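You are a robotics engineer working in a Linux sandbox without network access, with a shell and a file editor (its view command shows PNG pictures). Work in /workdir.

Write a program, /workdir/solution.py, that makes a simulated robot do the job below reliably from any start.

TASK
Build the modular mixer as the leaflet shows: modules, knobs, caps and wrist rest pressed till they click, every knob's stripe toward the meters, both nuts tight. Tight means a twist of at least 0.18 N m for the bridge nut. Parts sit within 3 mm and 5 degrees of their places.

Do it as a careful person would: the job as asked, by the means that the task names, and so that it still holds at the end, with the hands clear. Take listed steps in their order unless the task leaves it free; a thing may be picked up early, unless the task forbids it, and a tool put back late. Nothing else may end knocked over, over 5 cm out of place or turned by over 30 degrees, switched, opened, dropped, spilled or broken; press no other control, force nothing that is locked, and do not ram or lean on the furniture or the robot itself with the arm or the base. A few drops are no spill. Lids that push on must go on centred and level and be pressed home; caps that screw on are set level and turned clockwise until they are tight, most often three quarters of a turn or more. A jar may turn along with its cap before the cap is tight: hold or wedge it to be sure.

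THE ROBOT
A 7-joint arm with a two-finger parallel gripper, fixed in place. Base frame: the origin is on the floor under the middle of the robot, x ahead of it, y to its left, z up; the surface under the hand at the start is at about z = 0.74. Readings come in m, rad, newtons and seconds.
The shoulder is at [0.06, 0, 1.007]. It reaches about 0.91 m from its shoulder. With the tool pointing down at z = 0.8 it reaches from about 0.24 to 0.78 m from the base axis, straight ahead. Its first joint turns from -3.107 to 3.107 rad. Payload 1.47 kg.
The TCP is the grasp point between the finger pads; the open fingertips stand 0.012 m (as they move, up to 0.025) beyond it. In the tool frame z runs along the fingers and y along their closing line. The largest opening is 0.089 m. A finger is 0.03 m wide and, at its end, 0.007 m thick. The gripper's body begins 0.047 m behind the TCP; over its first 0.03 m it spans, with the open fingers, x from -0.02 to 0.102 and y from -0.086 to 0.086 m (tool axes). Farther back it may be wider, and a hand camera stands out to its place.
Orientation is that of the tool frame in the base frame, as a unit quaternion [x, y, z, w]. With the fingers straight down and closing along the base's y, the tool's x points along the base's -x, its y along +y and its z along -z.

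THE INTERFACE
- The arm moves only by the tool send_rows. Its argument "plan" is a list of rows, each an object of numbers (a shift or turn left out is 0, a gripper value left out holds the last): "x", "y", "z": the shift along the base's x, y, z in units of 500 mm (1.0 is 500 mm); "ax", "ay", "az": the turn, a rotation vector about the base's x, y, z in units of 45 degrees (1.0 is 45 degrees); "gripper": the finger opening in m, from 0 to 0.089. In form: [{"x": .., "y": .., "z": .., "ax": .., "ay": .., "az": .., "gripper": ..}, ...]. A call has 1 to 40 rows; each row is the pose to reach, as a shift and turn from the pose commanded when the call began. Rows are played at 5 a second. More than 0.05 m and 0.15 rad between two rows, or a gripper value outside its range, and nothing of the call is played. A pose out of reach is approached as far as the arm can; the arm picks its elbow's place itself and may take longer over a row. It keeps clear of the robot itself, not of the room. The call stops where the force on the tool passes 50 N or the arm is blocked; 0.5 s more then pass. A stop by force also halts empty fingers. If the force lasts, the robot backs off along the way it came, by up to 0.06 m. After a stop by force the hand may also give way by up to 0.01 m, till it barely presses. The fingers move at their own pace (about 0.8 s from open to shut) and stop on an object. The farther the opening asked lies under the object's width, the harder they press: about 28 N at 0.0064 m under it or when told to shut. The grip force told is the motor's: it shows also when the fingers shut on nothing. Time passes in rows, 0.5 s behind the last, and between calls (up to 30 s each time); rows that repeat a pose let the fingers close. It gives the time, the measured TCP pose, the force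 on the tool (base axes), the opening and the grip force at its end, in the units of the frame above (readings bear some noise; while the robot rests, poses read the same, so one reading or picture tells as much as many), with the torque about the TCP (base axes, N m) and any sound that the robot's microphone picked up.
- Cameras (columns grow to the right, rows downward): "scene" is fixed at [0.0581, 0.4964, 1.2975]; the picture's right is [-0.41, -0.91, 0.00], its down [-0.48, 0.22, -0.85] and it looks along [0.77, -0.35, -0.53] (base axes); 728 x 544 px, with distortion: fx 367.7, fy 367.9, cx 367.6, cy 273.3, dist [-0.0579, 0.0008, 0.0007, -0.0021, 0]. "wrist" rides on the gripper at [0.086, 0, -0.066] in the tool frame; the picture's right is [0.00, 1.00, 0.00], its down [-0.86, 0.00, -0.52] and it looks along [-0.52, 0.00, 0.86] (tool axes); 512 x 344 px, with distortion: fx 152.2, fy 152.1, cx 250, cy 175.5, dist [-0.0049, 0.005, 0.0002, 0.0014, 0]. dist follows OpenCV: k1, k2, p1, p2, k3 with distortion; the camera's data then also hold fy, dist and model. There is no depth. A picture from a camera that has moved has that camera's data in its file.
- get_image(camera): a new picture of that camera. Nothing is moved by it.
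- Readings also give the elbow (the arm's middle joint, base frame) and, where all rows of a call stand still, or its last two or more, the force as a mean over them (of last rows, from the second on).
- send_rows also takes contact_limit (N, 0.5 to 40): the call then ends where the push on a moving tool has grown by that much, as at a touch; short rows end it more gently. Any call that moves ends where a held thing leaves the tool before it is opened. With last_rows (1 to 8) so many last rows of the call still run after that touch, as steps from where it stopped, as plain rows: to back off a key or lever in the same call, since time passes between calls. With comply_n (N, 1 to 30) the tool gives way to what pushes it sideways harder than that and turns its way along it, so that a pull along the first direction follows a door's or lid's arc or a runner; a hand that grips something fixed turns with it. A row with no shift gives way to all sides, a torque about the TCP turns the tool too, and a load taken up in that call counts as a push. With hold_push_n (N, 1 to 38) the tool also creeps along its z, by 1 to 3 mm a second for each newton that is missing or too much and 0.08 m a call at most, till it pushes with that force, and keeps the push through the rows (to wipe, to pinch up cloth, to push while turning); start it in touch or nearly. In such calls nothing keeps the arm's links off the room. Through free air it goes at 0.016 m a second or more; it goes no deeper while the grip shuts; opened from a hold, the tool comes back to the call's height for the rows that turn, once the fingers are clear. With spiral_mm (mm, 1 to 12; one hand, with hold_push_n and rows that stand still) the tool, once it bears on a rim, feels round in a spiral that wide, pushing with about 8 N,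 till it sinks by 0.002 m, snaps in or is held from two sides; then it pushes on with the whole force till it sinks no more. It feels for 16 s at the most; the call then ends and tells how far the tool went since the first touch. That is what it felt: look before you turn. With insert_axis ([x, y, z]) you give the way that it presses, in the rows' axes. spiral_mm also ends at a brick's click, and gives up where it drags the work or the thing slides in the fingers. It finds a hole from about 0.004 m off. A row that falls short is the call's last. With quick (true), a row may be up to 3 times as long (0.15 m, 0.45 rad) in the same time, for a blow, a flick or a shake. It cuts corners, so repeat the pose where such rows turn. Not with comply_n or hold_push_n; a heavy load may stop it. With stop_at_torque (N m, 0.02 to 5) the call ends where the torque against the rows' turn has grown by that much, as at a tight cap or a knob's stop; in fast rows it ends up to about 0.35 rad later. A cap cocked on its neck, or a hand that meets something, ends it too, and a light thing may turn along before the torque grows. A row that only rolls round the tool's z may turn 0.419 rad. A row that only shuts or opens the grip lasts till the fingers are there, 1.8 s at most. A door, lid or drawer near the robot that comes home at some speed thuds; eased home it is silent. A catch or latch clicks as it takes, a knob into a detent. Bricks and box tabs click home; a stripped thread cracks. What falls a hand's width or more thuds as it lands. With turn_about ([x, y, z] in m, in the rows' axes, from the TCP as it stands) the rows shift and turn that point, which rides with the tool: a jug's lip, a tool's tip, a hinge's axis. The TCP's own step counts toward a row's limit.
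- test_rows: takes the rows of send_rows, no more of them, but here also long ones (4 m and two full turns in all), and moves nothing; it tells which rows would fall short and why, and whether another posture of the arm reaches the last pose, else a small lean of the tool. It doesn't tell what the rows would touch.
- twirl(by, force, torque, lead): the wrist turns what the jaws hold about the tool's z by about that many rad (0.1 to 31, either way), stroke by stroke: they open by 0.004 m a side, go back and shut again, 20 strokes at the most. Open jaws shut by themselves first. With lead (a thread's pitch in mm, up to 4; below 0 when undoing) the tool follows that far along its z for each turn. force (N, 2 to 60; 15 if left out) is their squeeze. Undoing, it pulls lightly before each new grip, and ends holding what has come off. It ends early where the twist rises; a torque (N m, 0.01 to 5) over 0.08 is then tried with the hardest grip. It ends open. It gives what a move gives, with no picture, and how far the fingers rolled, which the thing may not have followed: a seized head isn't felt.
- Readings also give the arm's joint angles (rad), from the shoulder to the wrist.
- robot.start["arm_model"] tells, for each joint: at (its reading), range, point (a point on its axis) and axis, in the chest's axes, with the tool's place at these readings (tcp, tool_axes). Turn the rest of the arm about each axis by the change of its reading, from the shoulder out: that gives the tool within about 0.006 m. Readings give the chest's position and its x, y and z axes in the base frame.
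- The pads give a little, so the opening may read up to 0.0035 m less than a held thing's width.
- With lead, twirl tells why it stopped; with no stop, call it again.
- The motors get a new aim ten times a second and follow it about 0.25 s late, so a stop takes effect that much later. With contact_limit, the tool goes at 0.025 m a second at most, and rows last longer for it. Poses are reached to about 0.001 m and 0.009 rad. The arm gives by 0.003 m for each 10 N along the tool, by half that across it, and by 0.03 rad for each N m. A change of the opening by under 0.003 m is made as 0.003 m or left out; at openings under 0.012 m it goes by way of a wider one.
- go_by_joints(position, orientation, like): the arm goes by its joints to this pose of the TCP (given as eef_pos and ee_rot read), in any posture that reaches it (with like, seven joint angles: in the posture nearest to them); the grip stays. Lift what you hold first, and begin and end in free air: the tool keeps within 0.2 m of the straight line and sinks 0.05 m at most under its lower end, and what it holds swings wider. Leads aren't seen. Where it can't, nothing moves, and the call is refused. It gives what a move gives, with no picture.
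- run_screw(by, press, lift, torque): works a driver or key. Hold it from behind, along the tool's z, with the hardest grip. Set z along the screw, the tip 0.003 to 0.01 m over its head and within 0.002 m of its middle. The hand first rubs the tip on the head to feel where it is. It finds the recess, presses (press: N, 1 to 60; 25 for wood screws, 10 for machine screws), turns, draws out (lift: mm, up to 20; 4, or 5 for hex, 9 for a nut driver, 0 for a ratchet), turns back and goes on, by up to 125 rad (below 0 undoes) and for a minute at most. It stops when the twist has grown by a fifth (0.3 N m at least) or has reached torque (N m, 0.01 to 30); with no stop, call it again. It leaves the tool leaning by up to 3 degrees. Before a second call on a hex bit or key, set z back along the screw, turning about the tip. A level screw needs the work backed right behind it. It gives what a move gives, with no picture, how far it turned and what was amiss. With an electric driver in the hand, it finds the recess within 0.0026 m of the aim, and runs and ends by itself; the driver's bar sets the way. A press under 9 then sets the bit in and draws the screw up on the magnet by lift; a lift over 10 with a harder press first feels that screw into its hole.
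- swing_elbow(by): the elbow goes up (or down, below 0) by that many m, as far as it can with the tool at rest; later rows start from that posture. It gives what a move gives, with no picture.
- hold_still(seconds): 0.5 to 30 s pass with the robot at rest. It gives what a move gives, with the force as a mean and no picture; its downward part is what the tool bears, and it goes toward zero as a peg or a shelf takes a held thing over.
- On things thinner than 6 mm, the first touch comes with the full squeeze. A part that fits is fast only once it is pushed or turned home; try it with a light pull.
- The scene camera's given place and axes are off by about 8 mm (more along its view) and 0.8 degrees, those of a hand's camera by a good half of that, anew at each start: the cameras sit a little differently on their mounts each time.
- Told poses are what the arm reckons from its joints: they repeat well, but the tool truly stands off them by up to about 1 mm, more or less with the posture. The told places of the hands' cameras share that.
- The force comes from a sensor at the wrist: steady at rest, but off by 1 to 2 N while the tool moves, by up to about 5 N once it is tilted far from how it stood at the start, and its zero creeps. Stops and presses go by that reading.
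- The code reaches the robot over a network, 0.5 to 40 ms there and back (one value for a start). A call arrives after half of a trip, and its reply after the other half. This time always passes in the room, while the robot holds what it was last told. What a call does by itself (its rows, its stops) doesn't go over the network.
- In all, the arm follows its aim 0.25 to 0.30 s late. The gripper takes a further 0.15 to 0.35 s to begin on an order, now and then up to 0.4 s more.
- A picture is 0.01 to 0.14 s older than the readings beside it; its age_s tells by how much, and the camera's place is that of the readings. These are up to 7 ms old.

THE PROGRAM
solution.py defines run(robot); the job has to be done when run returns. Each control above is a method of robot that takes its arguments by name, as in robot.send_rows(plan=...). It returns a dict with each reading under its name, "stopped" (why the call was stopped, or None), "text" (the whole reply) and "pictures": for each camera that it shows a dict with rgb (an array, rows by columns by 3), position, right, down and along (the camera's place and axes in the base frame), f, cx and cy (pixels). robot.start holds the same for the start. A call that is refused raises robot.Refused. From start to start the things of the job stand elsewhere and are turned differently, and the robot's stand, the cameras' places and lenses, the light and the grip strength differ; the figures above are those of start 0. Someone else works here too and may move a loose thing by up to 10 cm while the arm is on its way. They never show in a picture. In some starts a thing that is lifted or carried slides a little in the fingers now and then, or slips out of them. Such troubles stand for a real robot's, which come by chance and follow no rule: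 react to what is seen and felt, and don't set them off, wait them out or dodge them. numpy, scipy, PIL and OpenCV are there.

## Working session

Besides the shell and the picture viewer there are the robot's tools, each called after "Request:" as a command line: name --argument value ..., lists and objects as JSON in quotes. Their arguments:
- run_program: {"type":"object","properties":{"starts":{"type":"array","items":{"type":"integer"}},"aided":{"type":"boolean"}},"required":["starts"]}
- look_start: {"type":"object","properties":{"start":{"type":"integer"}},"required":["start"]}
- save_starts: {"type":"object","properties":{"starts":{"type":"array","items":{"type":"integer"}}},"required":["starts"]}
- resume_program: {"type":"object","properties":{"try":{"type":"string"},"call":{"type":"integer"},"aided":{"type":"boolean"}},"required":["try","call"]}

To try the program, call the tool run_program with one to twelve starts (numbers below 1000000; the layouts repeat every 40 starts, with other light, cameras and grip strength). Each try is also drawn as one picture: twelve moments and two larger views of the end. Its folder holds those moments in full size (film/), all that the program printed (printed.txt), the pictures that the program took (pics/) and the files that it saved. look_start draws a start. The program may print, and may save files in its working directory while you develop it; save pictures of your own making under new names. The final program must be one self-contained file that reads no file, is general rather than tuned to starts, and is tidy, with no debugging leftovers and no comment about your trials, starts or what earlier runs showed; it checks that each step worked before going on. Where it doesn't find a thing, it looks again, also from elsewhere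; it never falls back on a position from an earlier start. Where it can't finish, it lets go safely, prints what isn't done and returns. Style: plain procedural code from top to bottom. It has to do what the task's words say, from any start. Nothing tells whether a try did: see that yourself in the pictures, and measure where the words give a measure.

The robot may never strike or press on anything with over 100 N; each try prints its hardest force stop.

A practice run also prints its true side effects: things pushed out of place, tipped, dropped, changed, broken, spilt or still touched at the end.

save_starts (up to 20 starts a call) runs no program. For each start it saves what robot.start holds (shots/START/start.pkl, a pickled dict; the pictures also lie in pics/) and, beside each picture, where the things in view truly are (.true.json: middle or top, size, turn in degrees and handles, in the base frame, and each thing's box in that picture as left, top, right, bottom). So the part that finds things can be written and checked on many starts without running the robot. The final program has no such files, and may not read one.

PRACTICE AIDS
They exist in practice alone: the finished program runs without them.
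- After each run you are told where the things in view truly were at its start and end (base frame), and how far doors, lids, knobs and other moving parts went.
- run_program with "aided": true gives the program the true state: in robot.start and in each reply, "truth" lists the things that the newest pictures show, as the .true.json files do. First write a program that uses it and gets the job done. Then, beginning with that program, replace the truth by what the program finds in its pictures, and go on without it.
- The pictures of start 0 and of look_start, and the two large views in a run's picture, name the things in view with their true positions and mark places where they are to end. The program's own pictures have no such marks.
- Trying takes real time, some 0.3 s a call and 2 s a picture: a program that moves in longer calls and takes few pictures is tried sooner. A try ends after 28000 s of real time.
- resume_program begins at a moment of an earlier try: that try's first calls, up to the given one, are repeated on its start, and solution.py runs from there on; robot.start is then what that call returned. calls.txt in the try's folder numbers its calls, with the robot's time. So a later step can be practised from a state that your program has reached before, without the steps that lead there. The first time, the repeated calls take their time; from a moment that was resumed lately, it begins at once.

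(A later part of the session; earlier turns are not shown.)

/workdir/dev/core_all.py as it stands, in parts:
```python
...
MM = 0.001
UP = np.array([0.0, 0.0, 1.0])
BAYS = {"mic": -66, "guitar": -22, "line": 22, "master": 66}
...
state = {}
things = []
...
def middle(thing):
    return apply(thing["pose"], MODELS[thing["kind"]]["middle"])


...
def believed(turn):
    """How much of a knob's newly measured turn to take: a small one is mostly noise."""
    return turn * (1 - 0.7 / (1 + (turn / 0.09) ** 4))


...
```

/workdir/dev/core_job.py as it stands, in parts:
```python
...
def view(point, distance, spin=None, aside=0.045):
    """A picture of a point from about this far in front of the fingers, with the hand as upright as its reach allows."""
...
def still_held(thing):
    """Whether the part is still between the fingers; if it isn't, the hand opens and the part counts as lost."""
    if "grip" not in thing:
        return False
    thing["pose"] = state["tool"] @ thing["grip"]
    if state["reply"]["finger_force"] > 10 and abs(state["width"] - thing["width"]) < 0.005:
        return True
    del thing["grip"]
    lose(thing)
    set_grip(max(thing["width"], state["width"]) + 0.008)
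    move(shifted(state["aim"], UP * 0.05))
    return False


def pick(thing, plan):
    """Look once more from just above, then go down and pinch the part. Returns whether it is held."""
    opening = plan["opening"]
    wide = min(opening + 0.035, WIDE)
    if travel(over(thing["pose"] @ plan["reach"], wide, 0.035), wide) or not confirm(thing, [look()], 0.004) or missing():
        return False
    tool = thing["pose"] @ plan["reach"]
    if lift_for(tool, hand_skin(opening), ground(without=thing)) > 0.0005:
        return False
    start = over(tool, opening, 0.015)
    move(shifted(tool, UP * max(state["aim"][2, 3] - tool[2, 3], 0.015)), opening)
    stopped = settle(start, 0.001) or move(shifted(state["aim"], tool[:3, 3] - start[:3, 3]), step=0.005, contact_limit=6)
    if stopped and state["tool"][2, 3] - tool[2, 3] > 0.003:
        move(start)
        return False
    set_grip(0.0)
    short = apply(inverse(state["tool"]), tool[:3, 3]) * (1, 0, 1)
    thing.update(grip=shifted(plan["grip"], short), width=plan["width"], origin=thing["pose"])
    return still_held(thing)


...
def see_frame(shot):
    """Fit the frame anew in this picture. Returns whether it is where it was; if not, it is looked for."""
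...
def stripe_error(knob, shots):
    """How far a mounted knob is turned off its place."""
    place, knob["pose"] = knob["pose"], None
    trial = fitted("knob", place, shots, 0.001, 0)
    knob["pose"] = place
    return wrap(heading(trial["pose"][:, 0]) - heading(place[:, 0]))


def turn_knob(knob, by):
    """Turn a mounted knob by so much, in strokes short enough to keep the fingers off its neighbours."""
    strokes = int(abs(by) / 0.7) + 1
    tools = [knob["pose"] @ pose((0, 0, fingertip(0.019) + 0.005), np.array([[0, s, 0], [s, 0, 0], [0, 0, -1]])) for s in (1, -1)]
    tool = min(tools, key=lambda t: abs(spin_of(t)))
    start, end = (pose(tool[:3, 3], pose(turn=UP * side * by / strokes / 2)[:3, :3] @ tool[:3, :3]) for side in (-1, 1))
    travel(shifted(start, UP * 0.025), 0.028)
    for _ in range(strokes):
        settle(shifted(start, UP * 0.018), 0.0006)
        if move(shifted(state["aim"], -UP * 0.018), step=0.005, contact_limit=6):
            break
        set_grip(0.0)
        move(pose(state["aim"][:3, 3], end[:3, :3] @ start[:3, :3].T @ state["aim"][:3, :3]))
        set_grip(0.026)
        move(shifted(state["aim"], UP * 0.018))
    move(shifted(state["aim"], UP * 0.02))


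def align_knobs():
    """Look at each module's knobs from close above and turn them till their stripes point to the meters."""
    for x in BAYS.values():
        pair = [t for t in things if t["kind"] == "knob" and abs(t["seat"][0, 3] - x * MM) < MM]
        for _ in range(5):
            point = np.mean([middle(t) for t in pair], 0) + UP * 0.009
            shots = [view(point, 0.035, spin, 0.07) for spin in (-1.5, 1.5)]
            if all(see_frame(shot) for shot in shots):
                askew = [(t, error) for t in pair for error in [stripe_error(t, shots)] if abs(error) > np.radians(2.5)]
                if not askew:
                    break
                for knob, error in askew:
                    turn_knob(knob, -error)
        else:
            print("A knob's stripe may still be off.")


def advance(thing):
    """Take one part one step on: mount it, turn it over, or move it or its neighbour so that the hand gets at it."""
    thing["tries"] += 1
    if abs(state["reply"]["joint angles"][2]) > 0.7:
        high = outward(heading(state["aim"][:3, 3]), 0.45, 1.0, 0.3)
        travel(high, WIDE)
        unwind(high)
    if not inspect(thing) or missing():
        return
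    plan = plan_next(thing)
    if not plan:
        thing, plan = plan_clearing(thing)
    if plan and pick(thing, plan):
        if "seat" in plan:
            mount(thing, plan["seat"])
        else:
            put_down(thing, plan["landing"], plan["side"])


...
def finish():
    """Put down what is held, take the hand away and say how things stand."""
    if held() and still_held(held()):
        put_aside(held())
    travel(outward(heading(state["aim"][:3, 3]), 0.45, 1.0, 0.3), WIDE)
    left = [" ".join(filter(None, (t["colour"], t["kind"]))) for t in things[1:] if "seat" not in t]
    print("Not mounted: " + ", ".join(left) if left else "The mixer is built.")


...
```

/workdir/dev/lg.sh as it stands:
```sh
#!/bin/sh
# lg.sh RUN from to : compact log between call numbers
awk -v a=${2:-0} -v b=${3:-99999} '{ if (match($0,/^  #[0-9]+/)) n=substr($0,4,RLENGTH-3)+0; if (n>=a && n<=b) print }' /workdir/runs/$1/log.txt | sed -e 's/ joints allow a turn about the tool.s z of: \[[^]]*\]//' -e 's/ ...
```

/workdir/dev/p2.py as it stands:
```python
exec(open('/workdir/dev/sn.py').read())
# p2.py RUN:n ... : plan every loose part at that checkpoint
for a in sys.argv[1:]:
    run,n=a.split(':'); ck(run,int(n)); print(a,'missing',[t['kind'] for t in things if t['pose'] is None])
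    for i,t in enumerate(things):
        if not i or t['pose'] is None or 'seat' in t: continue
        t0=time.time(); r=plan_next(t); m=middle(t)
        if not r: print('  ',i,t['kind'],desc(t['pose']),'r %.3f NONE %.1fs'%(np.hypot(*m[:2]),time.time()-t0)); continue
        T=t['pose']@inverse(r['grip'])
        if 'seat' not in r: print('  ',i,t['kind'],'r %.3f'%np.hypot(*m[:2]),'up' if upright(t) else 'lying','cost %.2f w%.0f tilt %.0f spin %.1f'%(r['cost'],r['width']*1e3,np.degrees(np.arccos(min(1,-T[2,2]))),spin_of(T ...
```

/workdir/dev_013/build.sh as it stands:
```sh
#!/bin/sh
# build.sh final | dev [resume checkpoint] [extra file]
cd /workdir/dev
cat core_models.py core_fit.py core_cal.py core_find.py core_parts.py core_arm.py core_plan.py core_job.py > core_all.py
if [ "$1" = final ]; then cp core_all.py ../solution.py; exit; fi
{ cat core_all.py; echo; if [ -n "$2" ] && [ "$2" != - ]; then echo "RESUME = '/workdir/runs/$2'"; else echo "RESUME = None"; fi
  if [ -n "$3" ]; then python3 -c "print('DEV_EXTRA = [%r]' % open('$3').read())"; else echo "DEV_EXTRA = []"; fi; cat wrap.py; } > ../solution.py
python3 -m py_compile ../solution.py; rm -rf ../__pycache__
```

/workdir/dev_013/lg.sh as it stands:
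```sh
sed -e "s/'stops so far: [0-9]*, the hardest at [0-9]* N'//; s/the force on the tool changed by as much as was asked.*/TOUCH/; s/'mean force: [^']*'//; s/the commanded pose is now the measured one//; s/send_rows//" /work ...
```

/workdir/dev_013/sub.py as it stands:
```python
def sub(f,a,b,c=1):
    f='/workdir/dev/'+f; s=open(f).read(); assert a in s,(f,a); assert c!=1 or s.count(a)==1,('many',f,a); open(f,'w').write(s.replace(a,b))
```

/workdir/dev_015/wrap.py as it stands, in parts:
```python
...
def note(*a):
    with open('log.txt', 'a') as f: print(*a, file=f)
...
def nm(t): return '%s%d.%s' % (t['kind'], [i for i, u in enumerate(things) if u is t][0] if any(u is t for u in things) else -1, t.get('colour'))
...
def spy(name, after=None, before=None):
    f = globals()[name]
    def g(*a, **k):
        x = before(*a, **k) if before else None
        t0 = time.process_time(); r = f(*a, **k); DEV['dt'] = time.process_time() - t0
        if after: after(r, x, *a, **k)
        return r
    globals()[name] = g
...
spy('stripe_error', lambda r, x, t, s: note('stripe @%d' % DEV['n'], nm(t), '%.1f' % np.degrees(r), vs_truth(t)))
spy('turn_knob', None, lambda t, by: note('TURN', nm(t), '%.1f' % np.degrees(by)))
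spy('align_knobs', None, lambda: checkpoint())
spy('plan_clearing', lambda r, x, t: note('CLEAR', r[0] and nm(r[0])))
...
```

```bash
cd /workdir
grep -H "^LOSE" runs/01[345]_start*/log.txt | grep still_held | cut -c6-170 | awk '!s[$1 $2]++' | head -40; grep -h -B1 "^LOSE.*still_held" runs/015_start1[0-9]/log.txt | grep "^  #" | cut -c1-260 | head -8
```

```text
013_start6/log.txt:LOSE knob8.red (639.7 -47.0 795.7|-34.7 0.2 0.0) call 205 by ['advance', 'mount', 'line_up', 'still_held']
014_start0/log.txt:LOSE module3.mic (656.2 479.9 739.8|-84.1 0.4 0.2) call 100 by ['build', 'advance', 'pick', 'still_held']
014_start1/log.txt:LOSE knob6.red (446.8 -86.5 806.1|-119.1 -0.3 0.1) call 250 by ['advance', 'mount', 'line_up', 'still_held']
014_start1/log.txt:LOSE nut20.gold (631.2 -84.2 824.0|15.5 0.3 -0.3) call 589 by ['advance', 'mount', 'line_up', 'still_held']
014_start35/log.txt:LOSE knob10.blue (413.5 280.7 797.5|-44.2 -0.2 -0.1) call 1065 by ['advance', 'mount', 'line_up', 'still_held']
014_start35/log.txt:LOSE rest18.None (163.2 472.1 805.0|-49.4 0.5 -0.1) call 3183 by ['advance', 'mount', 'line_up', 'still_held']
014_start63/log.txt:LOSE knob6.red (576.3 -50.5 797.0|-64.4 -0.2 0.0) call 1179 by ['advance', 'mount', 'line_up', 'still_held']
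014_start9/log.txt:LOSE module2.None (453.5 400.5 783.2|175.7 -12.8 -23.8) call 74 by ['build', 'advance', 'put_down', 'still_held']
014_start94/log.txt:LOSE knob7.red (488.8 -286.8 740.0|-166.6 0.0 0.0) call 204 by ['build', 'advance', 'pick', 'still_held']
014_start94/log.txt:LOSE bridge17.None (456.3 173.5 783.0|10.4 -0.3 0.2) call 489 by ['advance', 'mount', 'put_aside', 'put_down', 'still_held']
014_start94/log.txt:LOSE rest18.None (478.6 141.9 832.5|-133.2 0.1 -0.5) call 933 by ['advance', 'mount', 'line_up', 'still_held']
015_start1/log.txt:LOSE module3.mic (499.6 235.1 781.9|-89.7 -0.2 -0.0) call 81 by ['advance', 'mount', 'line_up', 'still_held']
015_start11/log.txt:LOSE module4.mic (498.3 284.1 797.3|-62.3 0.1 0.4) call 122 by ['advance', 'mount', 'line_up', 'still_held']
015_start11/log.txt:LOSE module3.line (414.5 521.6 768.5|-155.4 0.0 0.0) call 166 by ['advance', 'mount', 'line_up', 'still_held']
015_start11/log.txt:LOSE knob10.blue (311.2 -154.3 740.0|157.2 -0.1 0.1) call 304 by ['build', 'advance', 'pick', 'still_held']
015_start17/log.txt:LOSE module4.mic (556.0 253.4 791.7|-86.3 -0.2 0.1) call 55 by ['advance', 'mount', 'line_up', 'still_held']
015_start35/log.txt:LOSE module4.None (38.5 769.3 752.8|-81.9 -61.3 0.2) call 100 by ['build', 'advance', 'pick', 'still_held']
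  #122 18 t293 p[494.1 282.3 862.4] F[0.1 -0.4 0.7] Tz0.00 w0.0 g23 j7 -1.44 j3 0.2 joints allow a turn about the tool's z of: [4.712, -1.745] stopped in row 9: the held thing left the tool; 
  #166 32 t396 p[412.5 524.0 834.1] F[-0.3 0.1 -0.1] Tz0.00 w0.0 g23 j7 0.46 j3 -0.2 joints allow a turn about the tool's z of: [2.967, -3.84] stopped in row 5: the held thing left the tool; 
  #304 3 t677 p[311.1 -154.4 768.7] F[-0.4 0.3 0.1] Tz-0.01 w0.0 g23 j7 1.46 j3 -0.2 joints allow a turn about the tool's z of: [1.571, -5.236]
  #55 19 t143 p[552.3 253.6 856.2] F[0.0 -0.4 0.1] Tz0.01 w0.0 g23 j7 -1.14 j3 0.0 joints allow a turn about the tool's z of: [4.887, -2.443] stopped in row 7: the held thing left the tool; 
```

```bash
cd /workdir; export OMP_NUM_THREADS=1; for r in "013_start6 205" "014_start1 250" "014_start1 589" "014_start35 1065" "014_start35 3183" "014_start63 1179" "014_start9 74" "014_start94 489" "014_start94 933" "015_start1 81" "015_start11 122" "015_start17 55"; do set -- $r; echo "== $r"; sh dev/lg.sh $1 $2 $(($2+12)) 150 | grep -vE "^#|^confirm|^frame" | head -5; done; cat dev/devtools.py | head -60
```

```text
== 013_start6 205
LOSE knob8.red (639.7 -47.0 795.7|-34.7 0.2 0.0) call 205 by ['advance', 'mount', 'line_up', 'still_held']
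lined False 
RECOVER ['knob8.red'] call 207
FOUND 1s mount (0.1 -0.9 -5.4|0.3 0.3 0.1) missing []
knob8.red (661.3 -83.1 740.0|-21.5 -0.0 0.0) ERR[0.3 -0.1 0.0|-3.5] tilt 0 push
== 014_start1 250
LOSE knob6.red (446.8 -86.5 806.1|-119.1 -0.3 0.1) call 250 by ['advance', 'mount', 'line_up', 'still_held']
lined False 
RECOVER ['knob6.red'] call 252
FOUND 1s mount (-3.7 -0.6 10.2|-0.0 -0.2 0.0) missing []
knob6.red (424.7 -121.4 740.0|-58.9 0.0 0.0) ERR[-1.3 1.6 0.0|21.1] tilt 90 push
== 014_start1 589
LOSE nut20.gold (631.2 -84.2 824.0|15.5 0.3 -0.3) call 589 by ['advance', 'mount', 'line_up', 'still_held']
lined False 
RECOVER ['nut20.gold'] call 591
FOUND 1s mount (-3.7 -0.6 10.2|-0.0 -0.2 0.0) missing []
nut20.gold (648.0 -177.5 740.0|-0.0 0.0 -0.0) 
== 014_start35 1065
LOSE knob10.blue (413.5 280.7 797.5|-44.2 -0.2 -0.1) call 1065 by ['advance', 'mount', 'line_up', 'still_held']
lined False 
RECOVER ['knob10.blue'] call 1067
FOUND 1s mount (3.1 1.5 -3.0|0.1 0.1 -0.1) missing []
knob10.blue (441.3 278.2 740.0|-82.5 0.0 -0.0) ERR[0.3 -0.8 0.0|0.5] tilt 0 push
== 014_start35 3183
LOSE rest18.None (163.2 472.1 805.0|-49.4 0.5 -0.1) call 3183 by ['advance', 'mount', 'line_up', 'still_held']
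lined False 
RECOVER ['rest18.None'] call 3185
FOUND 3s mount (3.1 1.5 -3.0|0.1 0.1 -0.1) missing []
rest18.None (147.0 532.2 755.0|119.8 0.0 -90.0) 
== 014_start63 1179
LOSE knob6.red (576.3 -50.5 797.0|-64.4 -0.2 0.0) call 1179 by ['advance', 'mount', 'line_up', 'still_held']
lined False 
RECOVER ['knob6.red'] call 1181
FOUND 1s mount (-0.3 2.6 8.9|0.3 -0.1 -0.7) missing []
knob6.red (610.0 -106.8 740.0|-133.2 -0.0 0.0) ERR[-5.0 -0.8 -0.0|71.8] tilt 90 push
== 014_start9 74
LOSE module2.None (453.5 400.5 783.2|175.7 -12.8 -23.8) call 74 by ['build', 'advance', 'put_down', 'still_held']
RECOVER ['module2.None'] call 76
FOUND 7s mount (-0.8 3.5 -1.2|0.3 -0.3 0.1) missing []
module2.None (450.3 423.9 739.8|-170.0 -0.0 -0.0) ERR[1.3 -0.1 0.1|0.0] tilt 0 mast
ADVANCE module2.None tries 1 call 82
== 014_start94 489
LOSE bridge17.None (456.3 173.5 783.0|10.4 -0.3 0.2) call 489 by ['advance', 'mount', 'put_aside', 'put_down', 'still_held']
RECOVER ['bridge17.None'] call 491
== 014_start94 933
LOSE rest18.None (478.6 141.9 832.5|-133.2 0.1 -0.5) call 933 by ['advance', 'mount', 'line_up', 'still_held']
lined False 
RECOVER ['rest18.None'] call 935
FOUND 10s mount (-4.2 -1.8 16.0|-0.1 0.0 -0.2) missing []
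rest18.None (506.7 188.2 740.0|-10.1 -0.0 0.0) 
== 015_start1 81
LOSE module3.mic (499.6 235.1 781.9|-89.7 -0.2 -0.0) call 81 by ['advance', 'mount', 'line_up', 'still_held']
lined False 
RECOVER ['module3.mic'] call 83
FOUND 8s mount (-3.8 -0.5 10.1|-0.0 -0.2 0.0) missing []
module3.mic (501.5 290.1 739.8|-89.2 0.0 0.0) ERR[-0.5 1.1 0.2|-0.2] tilt 0 micr
== 015_start11 122
LOSE module4.mic (498.3 284.1 797.3|-62.3 0.1 0.4) call 122 by ['advance', 'mount', 'line_up', 'still_held']
lined False 
RECOVER ['module4.mic'] call 124
FOUND 8s mount (1.7 -3.5 0.2|-0.1 -0.1 0.2) missing []
module4.mic (487.8 343.5 759.9|-47.4 -87.5 0.0) ERR[0.6 0.3 0.1|-0.4] tilt 87 micr
== 015_start17 55
LOSE module4.mic (556.0 253.4 791.7|-86.3 -0.2 0.1) call 55 by ['advance', 'mount', 'line_up', 'still_held']
lined False 
RECOVER ['module4.mic'] call 57
FOUND 4s mount (-1.8 0.1 3.9|-0.2 -0.0 0.3) missing []
module4.mic (552.3 322.1 739.8|-85.7 0.0 -0.0) ERR[0.3 0.1 0.2|0.3] tilt 0 micr
import pickle,glob,sys,time
def overlay(shot,ths,scale=3,crop=None):
    im=cv2.resize((255*(np.clip(shot['rgb'],0,255)/255)**0.7).astype(np.uint8)[...,::-1],None,fx=scale,fy=scale,interpolation=cv2.INTER_CUBIC).copy()
    allu=[]
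    for t in ths:
        if t.get('pose') is None: continue
        P,_=edge_points(t,shot)
        if not len(P): continue
        u=(project(shot,P)+0.5)*scale-0.5; allu.append(u)
        for a in u: cv2.circle(im,(int(a[0]*16),int(a[1]*16)),14,(0,255,0) if 'grip' not in t else (255,0,255),-1,cv2.LINE_AA,4)
    if crop and allu:
        u=np.vstack(allu); c=(u.min(0)+u.max(0))/2
        im=cv2.getRectSubPix(im,crop,(float(c[0]),float(c[1])))
    return im
def tile(ims,cols,name='t.png'):
    h=max(i.shape[0] for i in ims); w=max(i.shape[1] for i in ims)
    ims=[cv2.copyMakeBorder(i,0,h-i.shape[0],0,w-i.shape[1],0) for i in ims]
    while len(ims)%cols: ims.append(np.zeros_like(ims[0]))
    cv2.imwrite('/workdir/v/'+name,np.vstack([np.hstack(ims[i:i+cols]) for i in range(0,len(ims),cols)]))
def desc(T):
    e=Rotation.from_matrix(T[:3,:3]).as_euler('ZYX',degrees=True)
    return '(%.1f %.1f %.1f | %.1f %.1f %.1f)'%(*(T[:3,3]*1000),*e)
np.set_printoptions(precision=4,suppress=True,linewidth=200)
def edge_report(pairs,radius=1.2,minn=15):
    # pairs: (thing, shot); solves each straight edge's offset in the part's frame
    G={}
    for t,s in pairs:
        P,gain,st=edge_profiles(t,s,4)
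        if not len(P): continue
        off,w=edge_shifts(st,radius); T=place_in(t,s); Pl=apply(inverse(T),P); gl=gain@T[:3,:3]
        E=MODELS[t['kind']]['edges']
        for p,g,o,ww in zip(Pl,gl,off,w):
            dd=np.linalg.norm(E[:,:3]-p,axis=1); i=dd.argmin()
            if dd[i]>1e-6:
                c=MODELS[t['kind']]['cones']; c=c[np.argmin(np.hypot(c[:,0]-p[0],c[:,1]-p[1]))]
                r=np.r_[p[:2]-c[:2],0]; r/=np.linalg.norm(r)
                G.setdefault(('cone',round(c[0]*1e3),round(c[1]*1e3),'hi' if p[2]>(c[2]+c[4])/2 else 'lo'),[]).append(([g[0],g[1],g@r],o,ww)); continue
            d=E[i,3:6]; k=np.abs(d).argmax()
            if t['kind'] in('knob','nut') and abs(p[:2]@d[:2])<1e-6:
                r=np.r_[p[:2],0]; rr=np.linalg.norm(r)
                G.setdefault(('ring r,z',round(rr*1e3,1),round(p[2]*1e3,1)),[]).append(([g@r/rr,g[2]],o,ww)); continue
            if abs(d[k])<0.999: continue
            ax=[j for j in range(3) if j!=k]
            G.setdefault(('xyz'[ax[0]]+'xyz'[ax[1]],round(p[ax[0]]*1e3,1),round(p[ax[1]]*1e3,1)),[]).append((g[ax],o,ww))
    for k in sorted(G,key=str):
        if len(G[k])<minn: continue
        A=np.array([a for a,_,_ in G[k]])*1e-3; b=np.array([a for _,a,_ in G[k]]); w=np.array([a for _,_,a in G[k]]); x=np.zeros(A.shape[1])
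        for it in range(8):
            W=w/(1+((b-A@x)/0.6)**2); x=np.linalg.solve(A.T@(A*W[:,None])+0.5*np.eye(len(x)),A.T@(W*b))
        print(*k,'n',len(b),'w %.2f'%w.mean(),'off',np.round(x,2),'mad %.2f -> %.2f'%(np.median(np.abs(b)),np.median(np.abs(b-A@x))))
```

```bash
cd /workdir; export OMP_NUM_THREADS=1; python3 dev/sn.py 0.85 013_start6 211r 014_start1 256r 595r 014_start35 1071r 3189r 014_start63 1185r 014_start94 495r 939r 015_start1 87r 015_start11 128r 015_start17 61r 014_start9 80r
```

```text
(no output)
```

View /workdir/v/t.png

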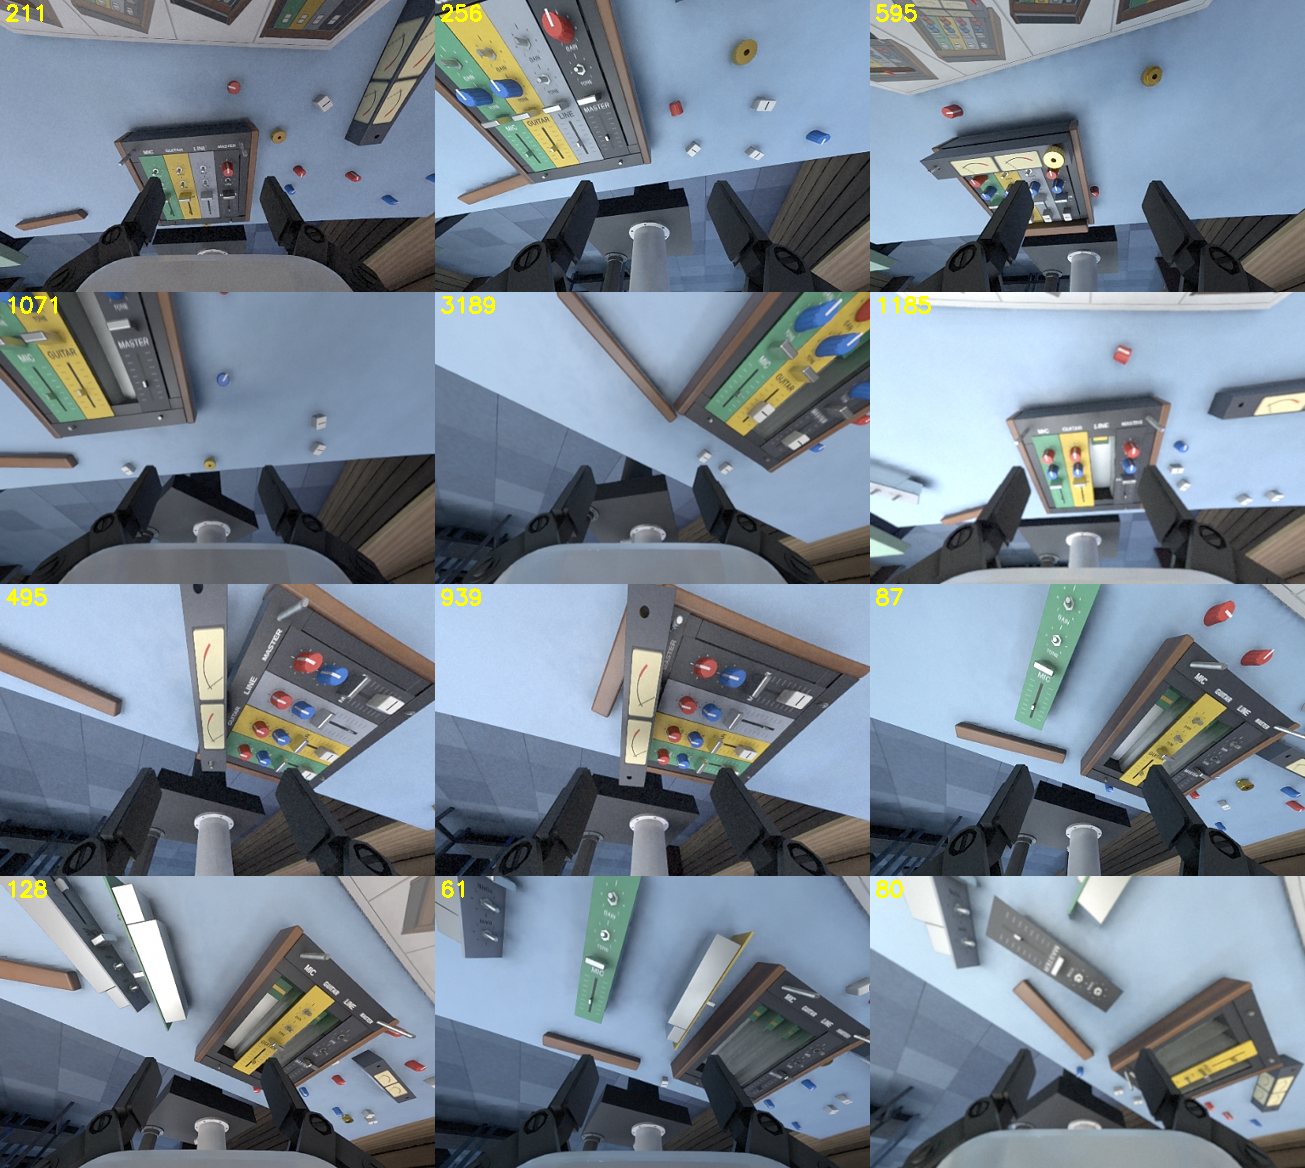

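```bash
cd /workdir; export OMP_NUM_THREADS=1; cat > /tmp/ed.py <<'EOF'
exec(open('/workdir/dev/sub.py').read())
s=open('/workdir/dev/core_job.py').read()
a=s.index('def turn_knob'); b=s.index('def advance')
s=s[:a]+'''def check_stripes():
    """Look at each module's knobs from close above. A knob that has clicked is fast, so one that is off is only noted."""
    for x in BAYS.values():
        pair = [t for t in things if t["kind"] == "knob" and abs(t["seat"][0, 3] - x * MM) < MM]
        point = np.mean([middle(t) for t in pair], 0) + UP * 0.009
        shots = [view(point, 0.035, spin, 0.07) for spin in (-1.5, 1.5)]
        if all(see_frame(shot) for shot in shots):
            for knob in pair:
                knob["askew"] = abs(stripe_error(knob, shots)) > np.radians(5)


'''+s[b:]
open('/workdir/dev/core_job.py','w').write(s)
sub('core_job.py','align_knobs()','check_stripes()')
sub('core_job.py','''    left = [" ".join(filter(None, (t["colour"], t["kind"]))) for t in things[1:] if "seat" not in t]
    print("Not mounted: " + ", ".join(left) if left else "The mixer is built.")''',
'''    left = [" ".join(filter(None, (t["colour"], t["kind"]))) for t in things[1:] if "seat" not in t or t.get("askew")]
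    print("Not in place: " + ", ".join(left) if left else "The mixer is built.")''')
sub('core_job.py','''abs(state["width"] - thing["width"]) < 0.005:''','''thing["width"] - 0.005 < state["width"] < thing["opening"] - 0.007:''')
sub('core_job.py','''width=plan["width"], origin''','''width=plan["width"], opening=opening, origin''')
sub('wrap.py','''spy('turn_knob', None, lambda t, by: note('TURN', nm(t), '%.1f' % np.degrees(by)))
spy('align_knobs', None''','''spy('check_stripes', None''')
EOF
python3 /tmp/ed.py; sh dev/build.sh dev; python3 dev/p2.py 015_start18:162 015_start7:170 2>&1 | tail -30
```

```text
015_start18:162 missing []
015_start7:170 missing []
```

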